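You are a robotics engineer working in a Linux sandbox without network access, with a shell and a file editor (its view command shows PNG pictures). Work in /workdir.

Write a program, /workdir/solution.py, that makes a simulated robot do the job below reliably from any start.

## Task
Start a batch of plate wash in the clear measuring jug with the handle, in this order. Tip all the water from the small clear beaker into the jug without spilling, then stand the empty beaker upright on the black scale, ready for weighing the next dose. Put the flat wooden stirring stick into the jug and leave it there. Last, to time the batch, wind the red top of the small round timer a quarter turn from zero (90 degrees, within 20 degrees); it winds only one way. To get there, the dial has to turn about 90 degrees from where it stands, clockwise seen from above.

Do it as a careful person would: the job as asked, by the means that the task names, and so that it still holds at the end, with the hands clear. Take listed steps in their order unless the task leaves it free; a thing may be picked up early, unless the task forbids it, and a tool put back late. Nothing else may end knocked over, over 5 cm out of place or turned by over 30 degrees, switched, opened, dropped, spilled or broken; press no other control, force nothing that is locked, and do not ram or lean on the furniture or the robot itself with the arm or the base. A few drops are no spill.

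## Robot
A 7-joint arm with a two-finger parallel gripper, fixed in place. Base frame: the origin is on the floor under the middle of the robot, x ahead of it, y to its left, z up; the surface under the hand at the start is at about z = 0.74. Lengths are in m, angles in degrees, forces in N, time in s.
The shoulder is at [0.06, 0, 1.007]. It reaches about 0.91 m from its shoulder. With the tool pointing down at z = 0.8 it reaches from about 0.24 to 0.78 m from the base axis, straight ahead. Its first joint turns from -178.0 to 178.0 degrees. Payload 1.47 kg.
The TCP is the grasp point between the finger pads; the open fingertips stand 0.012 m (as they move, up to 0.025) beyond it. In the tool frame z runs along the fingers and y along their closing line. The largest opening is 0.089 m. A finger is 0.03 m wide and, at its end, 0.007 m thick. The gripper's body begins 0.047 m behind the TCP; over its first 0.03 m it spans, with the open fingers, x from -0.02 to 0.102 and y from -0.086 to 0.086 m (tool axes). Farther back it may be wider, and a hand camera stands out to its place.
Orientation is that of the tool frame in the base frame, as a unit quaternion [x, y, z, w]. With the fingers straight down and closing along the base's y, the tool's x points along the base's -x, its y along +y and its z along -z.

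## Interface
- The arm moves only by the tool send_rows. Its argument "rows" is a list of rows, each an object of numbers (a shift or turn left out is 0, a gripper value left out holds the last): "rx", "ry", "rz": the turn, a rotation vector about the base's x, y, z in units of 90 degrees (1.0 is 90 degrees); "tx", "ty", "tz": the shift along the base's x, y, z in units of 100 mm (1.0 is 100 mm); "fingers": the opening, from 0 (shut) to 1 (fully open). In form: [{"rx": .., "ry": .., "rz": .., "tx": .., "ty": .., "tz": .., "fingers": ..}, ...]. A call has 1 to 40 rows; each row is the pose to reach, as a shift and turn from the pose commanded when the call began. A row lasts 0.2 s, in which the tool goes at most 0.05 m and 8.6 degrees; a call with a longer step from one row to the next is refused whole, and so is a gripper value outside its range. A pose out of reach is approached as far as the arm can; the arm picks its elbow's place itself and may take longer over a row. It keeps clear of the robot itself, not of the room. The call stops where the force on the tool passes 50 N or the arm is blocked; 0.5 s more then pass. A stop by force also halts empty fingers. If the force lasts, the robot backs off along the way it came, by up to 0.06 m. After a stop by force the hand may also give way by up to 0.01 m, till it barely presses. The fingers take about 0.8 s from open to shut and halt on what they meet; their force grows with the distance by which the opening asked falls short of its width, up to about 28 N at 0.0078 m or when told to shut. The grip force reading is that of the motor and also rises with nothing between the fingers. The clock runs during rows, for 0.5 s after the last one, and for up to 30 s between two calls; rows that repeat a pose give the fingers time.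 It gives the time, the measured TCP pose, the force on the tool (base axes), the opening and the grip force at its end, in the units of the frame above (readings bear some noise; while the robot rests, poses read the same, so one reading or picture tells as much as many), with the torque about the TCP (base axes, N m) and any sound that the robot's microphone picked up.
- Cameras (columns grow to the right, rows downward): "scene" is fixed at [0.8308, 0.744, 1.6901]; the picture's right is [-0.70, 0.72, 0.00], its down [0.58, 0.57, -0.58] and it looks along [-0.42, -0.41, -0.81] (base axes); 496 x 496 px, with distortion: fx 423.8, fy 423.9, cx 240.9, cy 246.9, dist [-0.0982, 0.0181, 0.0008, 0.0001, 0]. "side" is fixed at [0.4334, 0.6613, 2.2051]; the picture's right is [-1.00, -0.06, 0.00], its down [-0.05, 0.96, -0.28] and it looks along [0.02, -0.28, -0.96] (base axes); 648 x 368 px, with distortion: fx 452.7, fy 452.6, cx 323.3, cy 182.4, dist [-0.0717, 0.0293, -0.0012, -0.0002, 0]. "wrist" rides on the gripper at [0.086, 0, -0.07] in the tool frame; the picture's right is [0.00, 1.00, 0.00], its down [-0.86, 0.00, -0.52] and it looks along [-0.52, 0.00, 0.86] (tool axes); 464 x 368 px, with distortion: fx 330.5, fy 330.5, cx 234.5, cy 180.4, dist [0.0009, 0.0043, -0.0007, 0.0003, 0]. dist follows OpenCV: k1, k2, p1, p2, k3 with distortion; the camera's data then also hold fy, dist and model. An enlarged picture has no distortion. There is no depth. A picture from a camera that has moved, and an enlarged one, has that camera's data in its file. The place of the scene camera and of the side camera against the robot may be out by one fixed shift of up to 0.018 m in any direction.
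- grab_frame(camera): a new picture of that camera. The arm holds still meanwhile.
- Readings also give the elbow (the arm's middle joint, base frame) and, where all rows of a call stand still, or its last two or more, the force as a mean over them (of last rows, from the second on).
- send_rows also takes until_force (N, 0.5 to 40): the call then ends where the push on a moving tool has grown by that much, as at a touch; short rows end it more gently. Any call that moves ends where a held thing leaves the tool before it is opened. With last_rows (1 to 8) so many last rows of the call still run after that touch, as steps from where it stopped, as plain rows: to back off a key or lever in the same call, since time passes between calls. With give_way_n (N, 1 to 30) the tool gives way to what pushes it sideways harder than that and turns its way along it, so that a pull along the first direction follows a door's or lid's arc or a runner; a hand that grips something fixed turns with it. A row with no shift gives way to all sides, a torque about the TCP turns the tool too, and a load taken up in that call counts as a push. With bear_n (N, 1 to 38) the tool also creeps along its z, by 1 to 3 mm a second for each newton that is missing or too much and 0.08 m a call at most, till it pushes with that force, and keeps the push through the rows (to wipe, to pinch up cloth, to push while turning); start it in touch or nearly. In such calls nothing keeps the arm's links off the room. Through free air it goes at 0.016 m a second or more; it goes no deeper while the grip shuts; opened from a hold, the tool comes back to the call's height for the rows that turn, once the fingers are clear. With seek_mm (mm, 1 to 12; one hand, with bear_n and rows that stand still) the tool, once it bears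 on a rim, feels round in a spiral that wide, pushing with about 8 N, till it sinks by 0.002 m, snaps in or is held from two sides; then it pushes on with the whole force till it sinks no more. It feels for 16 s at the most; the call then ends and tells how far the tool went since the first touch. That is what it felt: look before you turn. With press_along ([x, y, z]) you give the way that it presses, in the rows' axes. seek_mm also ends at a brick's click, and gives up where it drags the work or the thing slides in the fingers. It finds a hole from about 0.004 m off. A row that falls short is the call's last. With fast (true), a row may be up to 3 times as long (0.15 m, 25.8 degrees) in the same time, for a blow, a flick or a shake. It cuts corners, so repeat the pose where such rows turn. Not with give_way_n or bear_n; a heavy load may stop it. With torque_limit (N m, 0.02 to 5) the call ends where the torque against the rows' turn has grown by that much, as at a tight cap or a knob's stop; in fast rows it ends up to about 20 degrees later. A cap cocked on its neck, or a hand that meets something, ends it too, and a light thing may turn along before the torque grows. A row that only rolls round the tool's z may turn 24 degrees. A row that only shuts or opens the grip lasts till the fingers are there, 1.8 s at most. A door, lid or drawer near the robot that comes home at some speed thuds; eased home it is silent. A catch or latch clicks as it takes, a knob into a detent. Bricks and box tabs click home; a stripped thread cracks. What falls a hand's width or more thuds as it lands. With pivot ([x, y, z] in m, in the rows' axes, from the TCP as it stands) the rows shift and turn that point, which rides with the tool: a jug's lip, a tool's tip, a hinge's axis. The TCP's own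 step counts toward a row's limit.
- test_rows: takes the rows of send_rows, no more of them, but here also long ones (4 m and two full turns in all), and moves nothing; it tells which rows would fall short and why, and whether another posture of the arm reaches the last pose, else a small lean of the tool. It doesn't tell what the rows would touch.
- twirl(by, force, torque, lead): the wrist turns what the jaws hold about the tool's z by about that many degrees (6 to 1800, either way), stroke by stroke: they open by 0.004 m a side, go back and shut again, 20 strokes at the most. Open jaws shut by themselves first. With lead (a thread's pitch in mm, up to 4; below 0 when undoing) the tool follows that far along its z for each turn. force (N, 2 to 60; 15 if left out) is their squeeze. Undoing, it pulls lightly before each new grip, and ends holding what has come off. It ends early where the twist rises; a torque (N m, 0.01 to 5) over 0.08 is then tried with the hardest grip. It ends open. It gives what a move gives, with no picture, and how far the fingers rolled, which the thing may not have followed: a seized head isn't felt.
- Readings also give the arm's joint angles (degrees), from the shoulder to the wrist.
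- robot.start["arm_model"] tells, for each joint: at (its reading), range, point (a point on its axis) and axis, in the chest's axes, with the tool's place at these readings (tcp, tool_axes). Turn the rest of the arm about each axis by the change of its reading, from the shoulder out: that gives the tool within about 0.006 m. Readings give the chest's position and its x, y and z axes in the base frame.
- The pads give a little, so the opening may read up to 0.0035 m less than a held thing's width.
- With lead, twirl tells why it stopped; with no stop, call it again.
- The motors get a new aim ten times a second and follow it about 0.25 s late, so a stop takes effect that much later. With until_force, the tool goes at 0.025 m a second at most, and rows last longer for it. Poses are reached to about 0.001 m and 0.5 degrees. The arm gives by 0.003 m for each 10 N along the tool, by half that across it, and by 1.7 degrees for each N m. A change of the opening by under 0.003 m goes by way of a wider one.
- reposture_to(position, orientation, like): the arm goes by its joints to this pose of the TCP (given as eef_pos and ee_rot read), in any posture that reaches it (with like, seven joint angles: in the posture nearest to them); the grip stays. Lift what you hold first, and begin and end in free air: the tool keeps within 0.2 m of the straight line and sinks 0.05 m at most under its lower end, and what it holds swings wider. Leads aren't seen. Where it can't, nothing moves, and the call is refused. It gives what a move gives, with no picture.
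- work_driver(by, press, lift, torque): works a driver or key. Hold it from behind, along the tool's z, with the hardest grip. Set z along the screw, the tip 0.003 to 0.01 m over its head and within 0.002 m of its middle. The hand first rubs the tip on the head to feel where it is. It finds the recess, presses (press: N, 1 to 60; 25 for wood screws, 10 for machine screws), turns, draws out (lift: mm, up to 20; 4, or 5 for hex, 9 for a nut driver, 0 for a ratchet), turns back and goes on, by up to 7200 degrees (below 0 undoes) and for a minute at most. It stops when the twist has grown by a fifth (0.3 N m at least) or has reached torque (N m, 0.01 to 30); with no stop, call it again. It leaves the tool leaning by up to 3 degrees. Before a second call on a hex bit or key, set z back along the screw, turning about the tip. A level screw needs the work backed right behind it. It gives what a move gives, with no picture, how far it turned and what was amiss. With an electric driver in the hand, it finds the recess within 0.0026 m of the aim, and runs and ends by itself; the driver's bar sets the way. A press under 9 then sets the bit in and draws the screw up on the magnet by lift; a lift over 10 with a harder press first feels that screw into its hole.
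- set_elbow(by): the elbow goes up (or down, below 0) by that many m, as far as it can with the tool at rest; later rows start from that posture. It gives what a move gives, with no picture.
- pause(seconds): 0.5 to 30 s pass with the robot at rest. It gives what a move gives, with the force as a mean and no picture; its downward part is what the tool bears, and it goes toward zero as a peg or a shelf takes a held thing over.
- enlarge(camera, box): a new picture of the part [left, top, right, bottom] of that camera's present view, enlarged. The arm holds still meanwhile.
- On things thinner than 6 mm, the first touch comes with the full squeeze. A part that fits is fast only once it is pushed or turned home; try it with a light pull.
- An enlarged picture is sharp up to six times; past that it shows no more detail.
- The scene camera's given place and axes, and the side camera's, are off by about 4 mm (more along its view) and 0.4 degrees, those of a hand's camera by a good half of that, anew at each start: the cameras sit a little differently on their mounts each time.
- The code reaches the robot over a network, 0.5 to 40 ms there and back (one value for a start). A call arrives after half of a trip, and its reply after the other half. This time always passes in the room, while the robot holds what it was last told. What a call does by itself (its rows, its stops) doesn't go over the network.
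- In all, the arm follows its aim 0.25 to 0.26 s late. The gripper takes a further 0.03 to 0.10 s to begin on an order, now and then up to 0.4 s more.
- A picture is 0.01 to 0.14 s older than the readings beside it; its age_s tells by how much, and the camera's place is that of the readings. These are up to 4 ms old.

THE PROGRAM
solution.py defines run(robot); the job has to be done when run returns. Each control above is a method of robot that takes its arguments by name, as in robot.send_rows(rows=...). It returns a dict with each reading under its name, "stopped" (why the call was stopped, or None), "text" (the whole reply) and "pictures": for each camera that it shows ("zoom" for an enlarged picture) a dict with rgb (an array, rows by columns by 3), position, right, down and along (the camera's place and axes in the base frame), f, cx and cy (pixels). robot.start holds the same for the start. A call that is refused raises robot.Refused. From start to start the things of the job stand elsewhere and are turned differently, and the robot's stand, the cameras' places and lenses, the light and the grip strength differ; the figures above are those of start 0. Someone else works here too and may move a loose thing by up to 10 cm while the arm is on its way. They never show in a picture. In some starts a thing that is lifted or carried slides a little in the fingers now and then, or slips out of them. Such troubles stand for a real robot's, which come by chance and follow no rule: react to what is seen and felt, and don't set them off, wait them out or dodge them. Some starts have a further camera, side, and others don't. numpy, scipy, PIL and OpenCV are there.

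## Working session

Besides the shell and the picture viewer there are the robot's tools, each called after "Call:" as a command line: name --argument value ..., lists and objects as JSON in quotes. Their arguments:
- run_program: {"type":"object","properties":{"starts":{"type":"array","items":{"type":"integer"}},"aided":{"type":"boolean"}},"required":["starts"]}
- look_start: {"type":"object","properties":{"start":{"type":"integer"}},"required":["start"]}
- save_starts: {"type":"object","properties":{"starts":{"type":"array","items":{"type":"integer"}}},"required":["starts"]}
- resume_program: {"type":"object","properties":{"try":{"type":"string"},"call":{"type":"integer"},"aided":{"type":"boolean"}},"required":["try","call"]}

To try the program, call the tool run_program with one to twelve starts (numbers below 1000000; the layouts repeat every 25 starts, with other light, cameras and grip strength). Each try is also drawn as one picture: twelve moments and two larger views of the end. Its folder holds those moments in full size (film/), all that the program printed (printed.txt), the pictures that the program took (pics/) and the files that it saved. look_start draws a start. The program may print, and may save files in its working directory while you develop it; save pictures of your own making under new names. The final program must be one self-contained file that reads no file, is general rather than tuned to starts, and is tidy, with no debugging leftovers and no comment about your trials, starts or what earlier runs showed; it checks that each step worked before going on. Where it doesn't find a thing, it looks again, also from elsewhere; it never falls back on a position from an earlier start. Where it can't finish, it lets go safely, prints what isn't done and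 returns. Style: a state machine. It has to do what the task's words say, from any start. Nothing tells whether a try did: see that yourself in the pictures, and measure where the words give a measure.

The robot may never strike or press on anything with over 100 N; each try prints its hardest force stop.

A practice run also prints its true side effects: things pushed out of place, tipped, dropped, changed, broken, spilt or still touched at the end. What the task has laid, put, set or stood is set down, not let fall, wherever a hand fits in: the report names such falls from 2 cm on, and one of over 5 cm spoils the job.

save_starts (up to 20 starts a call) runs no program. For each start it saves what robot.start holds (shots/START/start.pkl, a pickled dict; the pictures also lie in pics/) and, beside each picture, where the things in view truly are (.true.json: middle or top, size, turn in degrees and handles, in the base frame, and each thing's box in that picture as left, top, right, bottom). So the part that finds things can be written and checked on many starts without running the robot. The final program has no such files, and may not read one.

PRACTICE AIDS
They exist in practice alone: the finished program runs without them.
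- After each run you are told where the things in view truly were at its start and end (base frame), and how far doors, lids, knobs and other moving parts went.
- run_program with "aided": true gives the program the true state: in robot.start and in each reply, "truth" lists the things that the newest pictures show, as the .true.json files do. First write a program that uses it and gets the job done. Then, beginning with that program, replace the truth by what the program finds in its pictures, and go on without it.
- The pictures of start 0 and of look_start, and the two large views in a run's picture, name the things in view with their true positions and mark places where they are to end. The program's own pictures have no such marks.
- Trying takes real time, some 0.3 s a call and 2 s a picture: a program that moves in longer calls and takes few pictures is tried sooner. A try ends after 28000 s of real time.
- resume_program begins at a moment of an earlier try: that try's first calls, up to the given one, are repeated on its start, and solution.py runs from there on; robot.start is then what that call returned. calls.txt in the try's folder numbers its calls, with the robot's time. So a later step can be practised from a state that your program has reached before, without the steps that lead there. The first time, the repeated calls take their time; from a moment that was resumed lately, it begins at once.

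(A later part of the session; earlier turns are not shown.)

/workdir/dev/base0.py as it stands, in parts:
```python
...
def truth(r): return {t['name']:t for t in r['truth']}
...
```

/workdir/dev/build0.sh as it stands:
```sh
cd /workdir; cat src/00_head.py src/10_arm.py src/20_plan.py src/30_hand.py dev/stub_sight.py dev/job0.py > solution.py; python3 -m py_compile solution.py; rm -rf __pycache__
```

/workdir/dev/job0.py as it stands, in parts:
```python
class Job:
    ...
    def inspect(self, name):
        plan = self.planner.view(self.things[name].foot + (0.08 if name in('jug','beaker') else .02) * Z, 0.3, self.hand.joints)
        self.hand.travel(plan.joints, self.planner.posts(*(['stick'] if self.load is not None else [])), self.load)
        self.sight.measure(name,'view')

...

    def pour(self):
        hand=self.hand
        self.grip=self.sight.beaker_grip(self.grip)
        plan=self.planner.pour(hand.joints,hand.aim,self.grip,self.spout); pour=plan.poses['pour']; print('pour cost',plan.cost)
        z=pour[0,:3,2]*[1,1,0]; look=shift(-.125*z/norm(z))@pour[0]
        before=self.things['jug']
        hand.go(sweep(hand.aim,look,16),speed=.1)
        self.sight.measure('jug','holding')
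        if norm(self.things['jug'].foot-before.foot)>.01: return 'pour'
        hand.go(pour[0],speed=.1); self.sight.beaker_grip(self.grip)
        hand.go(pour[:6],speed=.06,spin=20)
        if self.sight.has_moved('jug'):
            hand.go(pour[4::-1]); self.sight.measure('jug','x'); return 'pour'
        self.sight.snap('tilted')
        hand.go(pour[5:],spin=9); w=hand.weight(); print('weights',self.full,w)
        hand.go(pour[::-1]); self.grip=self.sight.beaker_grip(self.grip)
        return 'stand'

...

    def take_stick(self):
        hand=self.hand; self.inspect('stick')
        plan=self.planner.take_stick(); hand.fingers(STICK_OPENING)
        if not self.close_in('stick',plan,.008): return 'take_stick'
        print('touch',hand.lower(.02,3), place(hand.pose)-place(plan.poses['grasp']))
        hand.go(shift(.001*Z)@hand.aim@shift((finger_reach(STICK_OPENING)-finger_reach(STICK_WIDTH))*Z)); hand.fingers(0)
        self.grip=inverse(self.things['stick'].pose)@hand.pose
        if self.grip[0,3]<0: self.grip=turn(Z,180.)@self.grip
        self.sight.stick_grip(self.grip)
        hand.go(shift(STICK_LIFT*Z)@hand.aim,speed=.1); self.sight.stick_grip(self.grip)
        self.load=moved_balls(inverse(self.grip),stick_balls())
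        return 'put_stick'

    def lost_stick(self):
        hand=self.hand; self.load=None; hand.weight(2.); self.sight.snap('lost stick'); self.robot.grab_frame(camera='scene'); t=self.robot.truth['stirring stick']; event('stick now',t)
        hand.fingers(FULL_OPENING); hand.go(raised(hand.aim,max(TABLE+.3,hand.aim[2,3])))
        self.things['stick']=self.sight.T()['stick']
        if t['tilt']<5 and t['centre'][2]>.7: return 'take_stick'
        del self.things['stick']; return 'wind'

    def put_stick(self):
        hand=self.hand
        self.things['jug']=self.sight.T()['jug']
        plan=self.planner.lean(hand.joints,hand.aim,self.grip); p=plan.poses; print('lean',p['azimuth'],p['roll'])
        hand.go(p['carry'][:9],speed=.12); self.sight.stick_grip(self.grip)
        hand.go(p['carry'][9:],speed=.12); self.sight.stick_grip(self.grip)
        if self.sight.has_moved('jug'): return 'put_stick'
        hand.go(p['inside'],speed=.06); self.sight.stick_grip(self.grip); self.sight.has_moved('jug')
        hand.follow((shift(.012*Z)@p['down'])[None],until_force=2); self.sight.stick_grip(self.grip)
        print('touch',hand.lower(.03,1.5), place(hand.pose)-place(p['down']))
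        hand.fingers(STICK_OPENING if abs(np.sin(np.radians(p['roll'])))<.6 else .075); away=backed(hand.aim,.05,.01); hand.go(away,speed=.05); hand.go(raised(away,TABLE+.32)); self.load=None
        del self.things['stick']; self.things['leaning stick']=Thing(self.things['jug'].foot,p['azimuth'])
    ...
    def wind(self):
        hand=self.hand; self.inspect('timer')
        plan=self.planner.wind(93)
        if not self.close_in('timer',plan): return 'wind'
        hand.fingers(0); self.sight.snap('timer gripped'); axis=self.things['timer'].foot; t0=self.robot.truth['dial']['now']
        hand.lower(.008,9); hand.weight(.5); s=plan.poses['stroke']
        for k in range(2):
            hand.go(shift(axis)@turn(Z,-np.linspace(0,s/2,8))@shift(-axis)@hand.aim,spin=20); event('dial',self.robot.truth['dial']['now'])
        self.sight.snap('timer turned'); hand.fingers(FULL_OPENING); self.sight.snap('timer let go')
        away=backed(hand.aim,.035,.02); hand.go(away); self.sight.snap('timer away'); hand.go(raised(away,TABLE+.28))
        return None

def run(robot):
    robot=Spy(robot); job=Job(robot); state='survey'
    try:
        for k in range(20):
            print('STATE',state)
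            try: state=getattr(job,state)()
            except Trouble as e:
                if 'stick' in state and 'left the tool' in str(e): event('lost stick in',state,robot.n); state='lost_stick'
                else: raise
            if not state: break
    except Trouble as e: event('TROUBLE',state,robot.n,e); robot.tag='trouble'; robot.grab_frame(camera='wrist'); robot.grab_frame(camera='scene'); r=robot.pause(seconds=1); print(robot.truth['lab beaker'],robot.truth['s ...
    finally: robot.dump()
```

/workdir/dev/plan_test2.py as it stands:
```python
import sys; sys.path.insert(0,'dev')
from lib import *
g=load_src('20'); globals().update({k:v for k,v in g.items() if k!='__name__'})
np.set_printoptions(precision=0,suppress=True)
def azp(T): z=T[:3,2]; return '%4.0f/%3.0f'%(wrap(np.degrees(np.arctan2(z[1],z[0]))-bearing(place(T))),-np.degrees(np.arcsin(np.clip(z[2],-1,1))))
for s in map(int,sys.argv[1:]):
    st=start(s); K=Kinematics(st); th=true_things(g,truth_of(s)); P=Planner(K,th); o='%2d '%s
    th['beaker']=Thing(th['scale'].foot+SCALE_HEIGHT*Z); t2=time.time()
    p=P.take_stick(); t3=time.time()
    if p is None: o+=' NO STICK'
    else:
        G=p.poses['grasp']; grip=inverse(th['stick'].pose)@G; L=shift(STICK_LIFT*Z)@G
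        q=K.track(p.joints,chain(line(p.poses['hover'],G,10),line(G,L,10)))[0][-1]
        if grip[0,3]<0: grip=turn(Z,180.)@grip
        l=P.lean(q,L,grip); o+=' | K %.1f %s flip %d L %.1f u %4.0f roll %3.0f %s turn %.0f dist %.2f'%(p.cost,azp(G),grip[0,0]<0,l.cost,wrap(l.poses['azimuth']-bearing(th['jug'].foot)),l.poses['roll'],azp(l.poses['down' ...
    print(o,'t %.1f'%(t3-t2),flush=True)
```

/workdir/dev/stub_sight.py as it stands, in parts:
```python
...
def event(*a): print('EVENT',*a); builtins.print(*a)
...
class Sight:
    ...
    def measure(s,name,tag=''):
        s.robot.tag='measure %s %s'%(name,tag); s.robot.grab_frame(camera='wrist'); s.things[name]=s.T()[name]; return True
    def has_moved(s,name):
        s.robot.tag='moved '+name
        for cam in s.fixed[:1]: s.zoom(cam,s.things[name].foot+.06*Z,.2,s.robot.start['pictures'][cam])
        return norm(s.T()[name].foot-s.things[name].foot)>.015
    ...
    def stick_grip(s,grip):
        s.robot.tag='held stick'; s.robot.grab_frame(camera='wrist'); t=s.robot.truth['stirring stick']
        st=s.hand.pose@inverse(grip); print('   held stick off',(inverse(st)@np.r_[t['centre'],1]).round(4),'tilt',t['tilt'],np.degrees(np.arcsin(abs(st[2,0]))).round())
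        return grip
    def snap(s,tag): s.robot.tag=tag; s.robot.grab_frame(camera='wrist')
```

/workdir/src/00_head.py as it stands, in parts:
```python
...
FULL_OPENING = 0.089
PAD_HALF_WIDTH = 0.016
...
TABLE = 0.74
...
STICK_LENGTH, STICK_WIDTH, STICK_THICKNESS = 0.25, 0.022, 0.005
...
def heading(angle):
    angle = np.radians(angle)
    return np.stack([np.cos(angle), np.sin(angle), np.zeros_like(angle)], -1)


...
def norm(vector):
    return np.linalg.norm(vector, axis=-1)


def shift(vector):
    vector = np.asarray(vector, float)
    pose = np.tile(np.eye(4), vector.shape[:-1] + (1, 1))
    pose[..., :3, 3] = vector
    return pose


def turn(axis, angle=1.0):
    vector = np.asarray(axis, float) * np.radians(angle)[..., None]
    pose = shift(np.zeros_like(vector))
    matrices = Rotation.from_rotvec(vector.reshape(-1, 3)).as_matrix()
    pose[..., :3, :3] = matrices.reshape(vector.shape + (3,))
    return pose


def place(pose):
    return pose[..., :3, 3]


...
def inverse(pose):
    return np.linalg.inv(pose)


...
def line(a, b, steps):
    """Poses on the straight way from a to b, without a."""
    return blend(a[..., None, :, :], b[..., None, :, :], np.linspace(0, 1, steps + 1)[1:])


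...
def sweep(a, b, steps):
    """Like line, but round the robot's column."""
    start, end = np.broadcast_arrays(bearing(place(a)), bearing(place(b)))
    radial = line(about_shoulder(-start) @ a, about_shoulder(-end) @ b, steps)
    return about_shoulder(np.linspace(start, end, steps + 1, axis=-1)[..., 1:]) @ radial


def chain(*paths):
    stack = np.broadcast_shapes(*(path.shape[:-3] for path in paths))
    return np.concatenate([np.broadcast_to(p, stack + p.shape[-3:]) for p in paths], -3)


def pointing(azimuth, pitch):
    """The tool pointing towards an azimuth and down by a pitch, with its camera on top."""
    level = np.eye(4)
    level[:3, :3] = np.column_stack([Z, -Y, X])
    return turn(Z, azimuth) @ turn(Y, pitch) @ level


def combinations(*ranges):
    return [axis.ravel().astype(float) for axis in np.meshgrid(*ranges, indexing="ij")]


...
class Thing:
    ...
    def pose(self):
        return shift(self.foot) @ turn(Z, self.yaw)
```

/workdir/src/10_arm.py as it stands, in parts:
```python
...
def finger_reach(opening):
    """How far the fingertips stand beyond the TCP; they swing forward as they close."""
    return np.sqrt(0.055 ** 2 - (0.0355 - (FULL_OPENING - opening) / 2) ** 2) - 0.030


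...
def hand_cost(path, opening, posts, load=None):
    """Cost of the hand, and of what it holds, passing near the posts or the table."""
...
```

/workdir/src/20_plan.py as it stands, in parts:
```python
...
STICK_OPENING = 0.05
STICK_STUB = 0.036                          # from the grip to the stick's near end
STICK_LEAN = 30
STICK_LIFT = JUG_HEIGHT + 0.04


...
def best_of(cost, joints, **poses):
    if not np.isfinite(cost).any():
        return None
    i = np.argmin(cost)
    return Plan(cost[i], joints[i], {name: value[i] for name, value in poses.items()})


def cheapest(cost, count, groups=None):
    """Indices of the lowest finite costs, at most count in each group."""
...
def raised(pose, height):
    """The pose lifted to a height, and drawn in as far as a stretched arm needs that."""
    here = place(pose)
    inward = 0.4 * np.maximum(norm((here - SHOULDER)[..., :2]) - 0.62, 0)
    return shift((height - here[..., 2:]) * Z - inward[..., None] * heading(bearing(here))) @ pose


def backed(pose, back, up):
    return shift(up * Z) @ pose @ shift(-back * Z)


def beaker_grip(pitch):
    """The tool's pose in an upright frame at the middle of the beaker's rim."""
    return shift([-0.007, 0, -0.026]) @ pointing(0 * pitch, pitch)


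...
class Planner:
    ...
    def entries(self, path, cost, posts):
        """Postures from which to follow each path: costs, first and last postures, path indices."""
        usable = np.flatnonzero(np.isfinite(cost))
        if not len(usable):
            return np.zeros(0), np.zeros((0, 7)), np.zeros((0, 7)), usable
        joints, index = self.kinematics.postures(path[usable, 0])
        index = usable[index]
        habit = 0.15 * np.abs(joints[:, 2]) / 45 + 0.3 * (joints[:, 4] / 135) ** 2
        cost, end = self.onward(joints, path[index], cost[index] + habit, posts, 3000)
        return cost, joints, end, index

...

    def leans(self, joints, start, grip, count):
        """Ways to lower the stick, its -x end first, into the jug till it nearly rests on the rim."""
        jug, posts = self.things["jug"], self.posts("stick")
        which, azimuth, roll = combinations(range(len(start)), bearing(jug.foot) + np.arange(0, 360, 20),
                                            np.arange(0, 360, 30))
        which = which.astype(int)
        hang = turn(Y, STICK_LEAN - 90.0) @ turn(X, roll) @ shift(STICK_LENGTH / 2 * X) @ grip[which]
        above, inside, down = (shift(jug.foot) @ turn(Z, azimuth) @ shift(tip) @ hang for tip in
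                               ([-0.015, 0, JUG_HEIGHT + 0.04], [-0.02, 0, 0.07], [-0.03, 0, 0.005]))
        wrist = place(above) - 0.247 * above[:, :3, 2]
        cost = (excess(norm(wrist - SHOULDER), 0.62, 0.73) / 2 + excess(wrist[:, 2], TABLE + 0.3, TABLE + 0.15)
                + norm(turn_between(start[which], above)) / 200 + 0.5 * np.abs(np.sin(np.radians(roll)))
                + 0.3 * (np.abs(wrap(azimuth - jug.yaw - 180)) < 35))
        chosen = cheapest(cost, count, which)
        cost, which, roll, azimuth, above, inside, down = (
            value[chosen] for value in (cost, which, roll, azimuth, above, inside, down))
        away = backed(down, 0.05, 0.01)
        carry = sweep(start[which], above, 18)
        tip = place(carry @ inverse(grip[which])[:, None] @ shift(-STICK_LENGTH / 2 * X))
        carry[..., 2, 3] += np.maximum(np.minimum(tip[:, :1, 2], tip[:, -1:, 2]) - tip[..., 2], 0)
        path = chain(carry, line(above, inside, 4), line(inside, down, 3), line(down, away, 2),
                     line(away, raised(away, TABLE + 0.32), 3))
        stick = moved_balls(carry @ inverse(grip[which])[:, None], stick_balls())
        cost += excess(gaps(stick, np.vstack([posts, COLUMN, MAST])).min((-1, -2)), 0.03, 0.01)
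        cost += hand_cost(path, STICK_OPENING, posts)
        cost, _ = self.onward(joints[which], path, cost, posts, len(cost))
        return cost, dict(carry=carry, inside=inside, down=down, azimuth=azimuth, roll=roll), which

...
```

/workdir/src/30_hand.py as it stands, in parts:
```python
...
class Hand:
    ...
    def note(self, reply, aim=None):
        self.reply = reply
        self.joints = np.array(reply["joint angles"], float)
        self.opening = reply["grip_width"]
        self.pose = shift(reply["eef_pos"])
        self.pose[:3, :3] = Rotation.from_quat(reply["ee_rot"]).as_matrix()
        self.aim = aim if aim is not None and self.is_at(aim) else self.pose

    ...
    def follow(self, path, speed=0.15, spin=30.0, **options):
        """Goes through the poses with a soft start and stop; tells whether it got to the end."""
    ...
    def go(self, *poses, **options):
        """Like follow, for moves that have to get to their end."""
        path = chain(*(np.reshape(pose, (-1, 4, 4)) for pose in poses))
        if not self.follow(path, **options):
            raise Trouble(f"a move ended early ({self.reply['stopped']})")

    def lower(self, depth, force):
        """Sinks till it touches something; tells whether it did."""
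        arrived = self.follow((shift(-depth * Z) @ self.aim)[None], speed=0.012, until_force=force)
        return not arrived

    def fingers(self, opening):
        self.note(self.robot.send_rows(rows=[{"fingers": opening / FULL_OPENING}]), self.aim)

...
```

View /workdir/dev/m.png

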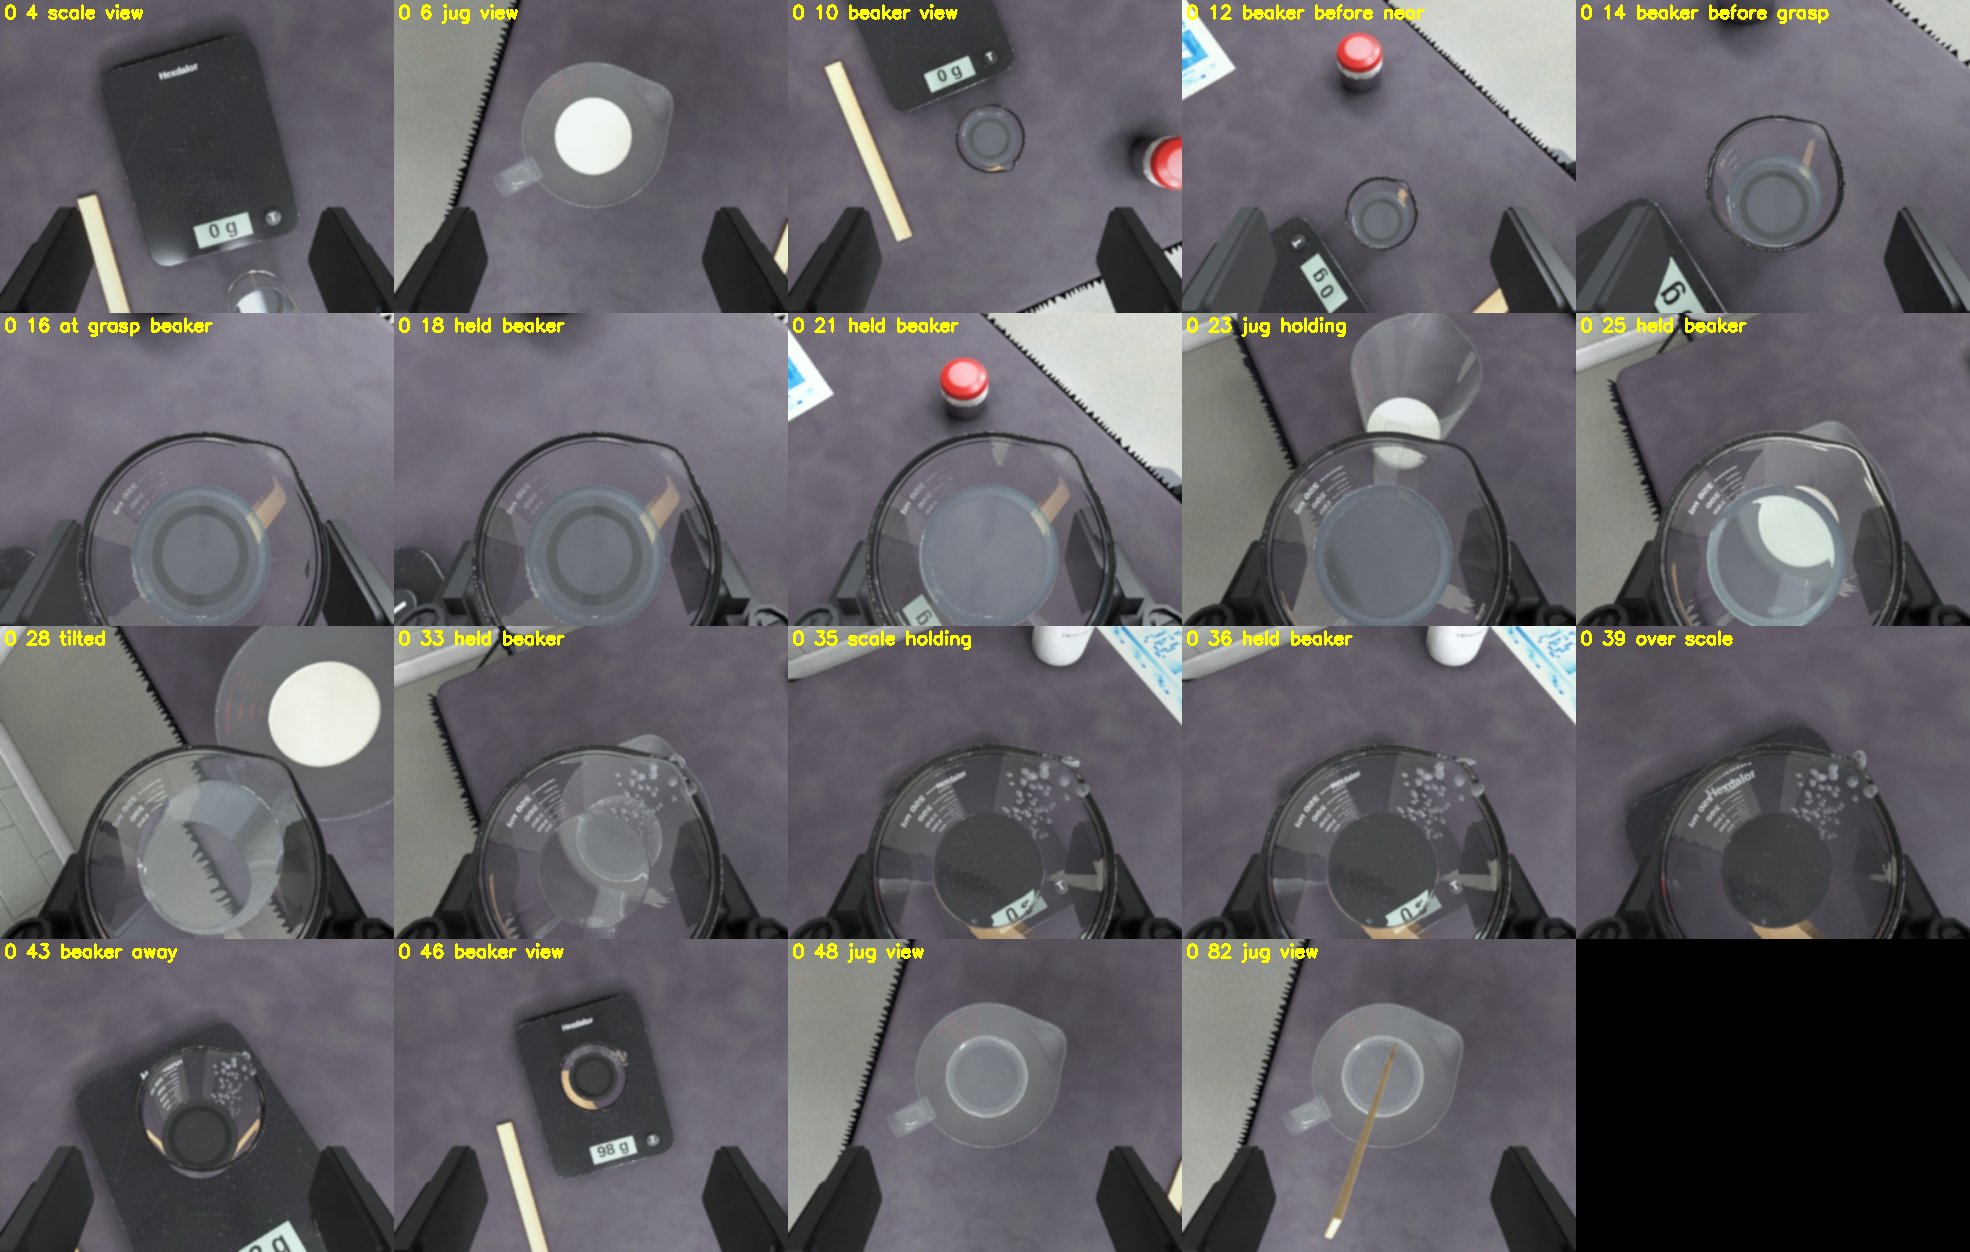

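```bash
cd /workdir && python3 - <<'EOF'
p='src/20_plan.py'; s=open(p).read()
a=s.index('    def take_stick(self):'); b=s.index('    def leans(self')
new='''    def take_stick(self):
        """A grip across the stick near one end, with which it can also be leant in the jug.

        Only the fingertips get hold of a stick that lies flat, so the hand then rocks back over
        their edge: the table turns the stick deeper in between the pads.
        """
        stick, posts = self.things["stick"], self.posts("stick")
        end, flip, style = combinations([0, 180], [0, 180], range(5))
        pitch, rock = np.array([(90, STICK_ROCK), (90, 0), (75, 0), (60, 0), (45, 0)], float)[style.astype(int)].T
        corner = np.column_stack([PAD_HALF_WIDTH * (pitch < 90), 0 * pitch,
                                  np.full(len(pitch), -finger_reach(STICK_WIDTH))])
        hold = shift((STICK_LENGTH / 2 - STICK_STUB) * X)
        grasp = stick.pose @ turn(Z, end) @ hold @ pointing(flip, pitch) @ shift(corner)
        seated = rocked(grasp, stick.yaw + end, rock)
        grip = inverse(stick.pose @ turn(Z, end)) @ seated
        near, lifted = backed(grasp, 0.02, 0.04), shift(STICK_LIFT * Z) @ seated
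        hover = raised(near, TABLE + 0.26)
        path = chain(hover[:, None], line(hover, near, 6), line(near, grasp, 2), line(grasp, seated, 3),
                     line(seated, lifted, 6))
        cost = hand_cost(path, STICK_OPENING, posts) + (90 - pitch) / 30 + 2.0 * (rock == 0)
        cost, entry, joints, index = self.entries(path, cost, posts)
        kept = cheapest(cost, 2, index)
        kept = kept[cheapest(cost[kept], 14)]
        if not len(kept):
            return None
        lean_cost, _, which = self.leans(joints[kept], lifted[index[kept]], grip[index[kept]], 60)
        held = index[kept[which]]
        return best_of(cost[kept[which]] + lean_cost, entry[kept[which]], hover=hover[held], near=near[held],
                       grasp=grasp[held], end=end[held], rock=rock[held])

'''
s=s[:a]+new+s[b:]
s=s.replace("STICK_LEAN = 30\n","STICK_LEAN = 30\nSTICK_ROCK = 22\n")
s=s.replace('''def beaker_grip(pitch):''','''def rocked(grasp, azimuth, angle):
    """A hand on the table, rocked over its fingertips' edge so that it points towards an azimuth."""
    edge = place(grasp @ shift(finger_reach(STICK_WIDTH) * Z)) - PAD_HALF_WIDTH * heading(azimuth)
    return shift(edge) @ turn(heading(azimuth + 90), -angle) @ shift(-edge) @ grasp


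def beaker_grip(pitch):''')
s=s.replace("habit = 0.15 * np.abs(joints[:, 2]) / 45 + 0.3 * (joints[:, 4] / 135) ** 2","habit = 0.15 * np.abs(joints[:, 2]) / 45 + 0.3 * (joints[:, 4] / 135) ** 2 + 0.5 * (joints[:, 5] < 0)")
open(p,'w').write(s)

p='dev/job0.py'; s=open(p).read()
a=s.index("        hand.go(shift(.001*Z)@hand.aim@shift("); b=s.index("        self.sight.stick_grip(self.grip)\n        hand.go(shift(STICK_LIFT")
s=s[:a]+'''        hand.go(hand.aim@shift((finger_reach(STICK_OPENING)-finger_reach(STICK_WIDTH))*Z)); hand.fingers(0)
        frame=self.things['stick'].pose@turn(Z,plan.poses['end'])
        if plan.poses['rock']:
            hand.follow(rocked(hand.aim,self.things['stick'].yaw+plan.poses['end'],np.linspace(0,plan.poses['rock'],5)),spin=25)
        self.grip=inverse(frame)@hand.pose
'''+s[b:]
a=s.index("        z=pour[0,:3,2]*[1,1,0]"); b=s.index("        hand.go(pour[:6]")
s=s[:a]+'''        before=self.things['jug']; way=sweep(hand.aim,pour[0],16)
        hand.go(way[:8],speed=.15); self.sight.measure('jug','holding')
        if norm(self.things['jug'].foot-before.foot)>.01: return 'pour'
        hand.go(way[8:],speed=.15); self.sight.beaker_grip(self.grip); self.sight.has_moved('jug')
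'''+s[b:]
a=s.index("        hand.lower(.008,9)"); b=s.index("        self.sight.snap('timer turned')")
s=s[:a]+'''        s=plan.poses['stroke']; press=dict(bear_n=12,press_along=[0,0,-1])
        hand.note(self.robot.send_rows(rows=[{}]*4,**press))
        hand.follow(shift(axis)@turn(Z,-np.linspace(0,s,16))@shift(-axis)@hand.aim,spin=35,**press); event('dial',s,self.robot.truth['dial']['now'])
'''+s[b:]
s=s.replace("""        if t['tilt']<5 and""","""        if t['tilt']%180<5 and""")
s=s.replace("""    def pour(self):""","""    def lost_beaker(self):
        hand=self.hand; hand.fingers(FULL_OPENING); self.sight.snap('lost beaker'); event('beaker now',self.robot.truth['lab beaker'])
        hand.go(raised(hand.aim,max(TABLE+.26,hand.aim[2,3]))); self.inspect('beaker')
        return 'take_beaker'

    def pour(self):""")
s=s.replace("""                else: raise
""","""                elif state=='take_beaker' and 'left the tool' in str(e): event('lost beaker',robot.n); state='lost_beaker'
                else: raise
""")
open(p,'w').write(s)
p='dev/plan_test2.py'; s=open(p).read()
s=s.replace("G=p.poses['grasp']; grip","G0=p.poses['grasp']; G=rocked(G0,th['stick'].yaw+p.poses['end'],p.poses['rock']); o+='rock %2d'%p.poses['rock']; grip").replace("chain(line(p.poses['hover'],G,10),","chain(line(p.poses['hover'],G0,10),line(G0,G,4),")
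open(p,'w').write(s)
EOF
export OPENBLAS_NUM_THREADS=1; python3 dev/plan_test2.py $(seq 0 24); sh dev/build0.sh
```

```text
 0 rock  0 | K 3.0    6/ 90 flip 1 L 1.0 u  160 roll 270   70/  0 turn 105 dist 0.33 t 1.1
 1 rock 22 | K 1.1   -2/ 68 flip 0 L 1.0 u  -60 roll  90   24/-19 turn 90 dist 0.29 t 1.2
 2 rock 22 | K 2.0   40/ 68 flip 0 L 1.7 u  -60 roll  90   24/-19 turn 102 dist 0.39 t 1.2
 3 rock  0 | K 2.3   43/ 90 flip 0 L 0.3 u   20 roll   0   19/ 30 turn 62 dist 0.37 t 1.2
 4 rock 22 | K 2.0  -61/ 68 flip 0 L 1.5 u    0 roll 270  -81/-19 turn 97 dist 0.33 t 1.0
 5 rock 22 | K 1.6   19/ 68 flip 0 L 1.6 u   40 roll 270  -45/-19 turn 104 dist 0.20 t 1.1
 6 rock 22 | K 1.5  -93/ 68 flip 0 L 1.5 u   60 roll 270  -24/-19 turn 120 dist 0.24 t 1.1
 7 rock 22 | K 2.0 -128/ 68 flip 0 L 1.9 u -140 roll  90  -60/-19 turn 99 dist 0.20 t 1.3
 8 rock  0 | K 3.0  103/ 90 flip 1 L 1.0 u -140 roll 120  -21/-14 turn 105 dist 0.53 t 0.9
 9 rock 22 | K 1.1  -62/ 68 flip 0 L 1.1 u   40 roll 270  -44/-19 turn 97 dist 0.26 t 1.0
10 rock  0 | K 3.2  -36/ 75 flip 1 L 0.7 u   20 roll   0   19/ 45 turn 143 dist 0.18 t 0.8
11 rock 22 | K 1.2 -105/ 68 flip 0 L 1.2 u   40 roll 270  -44/-19 turn 117 dist 0.24 t 1.2
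12 rock 22 | K 1.1   18/ 68 flip 0 L 1.0 u  -60 roll  90   24/-19 turn 90 dist 0.48 t 1.1
13 rock  0 | K 2.3  -20/ 90 flip 0 L 0.3 u  -40 roll   0  -37/ 30 turn 61 dist 0.30 t 1.1
14 rock 22 | K 1.1  -62/ 68 flip 0 L 1.1 u   40 roll 270  -44/-19 turn 91 dist 0.35 t 1.0
15 rock 22 | K 1.3  -10/ 68 flip 0 L 1.3 u   60 roll 270  -24/-19 turn 90 dist 0.29 t 1.2
16 rock 22 | K 1.7   16/ 68 flip 0 L 1.3 u   60 roll 270  -25/-19 turn 96 dist 0.27 t 1.1
17 rock 22 | K 1.7   43/ 68 flip 0 L 1.5 u  -60 roll  90   24/-19 turn 104 dist 0.41 t 1.2
18 rock 22 | K 1.8 -124/ 68 flip 0 L 1.2 u   40 roll 270  -44/-19 turn 125 dist 0.34 t 1.2
19 rock  0 | K 3.1  -62/ 90 flip 1 L 1.1 u  120 roll 270   26/  0 turn 122 dist 0.45 t 1.0
20 rock 22 | K 1.6  -96/ 68 flip 0 L 1.6 u   60 roll 270  -25/-19 turn 132 dist 0.17 t 1.2
21 rock 22 | K 1.3   81/ 68 flip 0 L 1.3 u  -60 roll  90   24/-19 turn 122 dist 0.41 t 1.2
22 rock 22 | K 1.7   27/ 68 flip 0 L 1.7 u  -60 roll  90   24/-19 turn 92 dist 0.34 t 1.1
23 rock 22 | K 1.2  -11/ 68 flip 0 L 1.2 u   60 roll 270  -25/-19 turn 92 dist 0.22 t 1.2
24 rock  0 | K 2.8   -4/ 75 flip 0 L 0.3 u    0 roll   0    0/ 15 turn 62 dist 0.15 t 1.2
```

```bash
cd /workdir && sed -i 's/STICK_ROCK = 22/STICK_ROCK = 16/; s/STICK_STUB = 0.036/STICK_STUB = 0.030/' src/20_plan.py; export OPENBLAS_NUM_THREADS=1; python3 dev/plan_test2.py $(seq 0 24); sh dev/build0.sh
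```

```text
 0 rock  0 | K 3.0    7/ 90 flip 1 L 1.0 u  160 roll 270   70/  0 turn 105 dist 0.33 t 0.9
 1 rock 16 | K 0.6   -2/ 74 flip 0 L 0.6 u    0 roll   0    0/ 14 turn 60 dist 0.29 t 1.2
 2 rock 16 | K 0.7   40/ 74 flip 0 L 0.7 u    0 roll   0    0/ 14 turn 78 dist 0.39 t 1.2
 3 rock 16 | K 0.8   43/ 74 flip 0 L 0.6 u   40 roll   0   37/ 14 turn 60 dist 0.37 t 1.2
 4 rock 16 | K 1.0  -60/ 74 flip 0 L 0.7 u -100 roll   0  -95/ 14 turn 60 dist 0.33 t 1.1
 5 rock 16 | K 0.6   19/ 74 flip 0 L 0.6 u   40 roll   0   37/ 14 turn 60 dist 0.20 t 1.1
 6 rock 16 | K 1.2   72/ 74 flip 0 L 1.2 u    0 roll   0    0/ 14 turn 104 dist 0.24 t 1.2
 7 rock 16 | K 1.6 -128/ 74 flip 0 L 1.5 u -140 roll  90  -56/-14 turn 99 dist 0.20 t 1.3
 8 rock 16 | K 1.7   82/ 74 flip 0 L 1.7 u  100 roll 300   40/  0 turn 93 dist 0.53 t 0.9
 9 rock 16 | K 0.6  -61/ 74 flip 0 L 0.6 u  -40 roll   0  -37/ 14 turn 63 dist 0.26 t 0.8
10 rock  0 | K 3.2  -36/ 75 flip 1 L 0.7 u  120 roll 330   77/ 40 turn 83 dist 0.18 t 0.5
11 rock 16 | K 0.6   57/ 74 flip 0 L 0.6 u   40 roll   0   37/ 14 turn 69 dist 0.24 t 0.8
12 rock 16 | K 0.9   18/ 74 flip 0 L 0.9 u    0 roll   0    0/ 14 turn 60 dist 0.48 t 0.8
13 rock 16 | K 0.6  -20/ 74 flip 0 L 0.6 u  -40 roll   0  -37/ 14 turn 61 dist 0.30 t 0.8
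14 rock 16 | K 0.6  -61/ 74 flip 0 L 0.6 u  -40 roll   0  -37/ 14 turn 60 dist 0.35 t 1.2
15 rock 16 | K 0.6  -10/ 74 flip 0 L 0.6 u    0 roll   0    0/ 14 turn 60 dist 0.29 t 0.8
16 rock 16 | K 0.6   15/ 74 flip 0 L 0.6 u   40 roll   0   37/ 14 turn 60 dist 0.27 t 0.8
17 rock 16 | K 1.3   42/ 74 flip 0 L 1.3 u   60 roll 300   -1/  0 turn 82 dist 0.41 t 0.8
18 rock 16 | K 0.6   38/ 74 flip 0 L 0.6 u   40 roll   0   37/ 14 turn 63 dist 0.34 t 1.1
19 rock 16 | K 2.5  118/ 74 flip 0 L 2.1 u  100 roll 300   40/  0 turn 112 dist 0.45 t 0.6
20 rock 16 | K 0.7  -95/ 74 flip 0 L 0.7 u  -60 roll   0  -56/ 14 turn 77 dist 0.17 t 0.9
21 rock 16 | K 1.3   80/ 74 flip 0 L 1.3 u  -60 roll  90   27/-14 turn 122 dist 0.41 t 0.9
22 rock 16 | K 0.6   27/ 74 flip 0 L 0.6 u    0 roll   0    0/ 14 turn 64 dist 0.34 t 1.0
23 rock 16 | K 0.6  -11/ 74 flip 0 L 0.6 u  -40 roll   0  -37/ 14 turn 62 dist 0.22 t 0.8
24 rock 16 | K 2.1  175/ 74 flip 0 L 1.3 u   40 roll   0   37/ 14 turn 130 dist 0.15 t 0.8
```

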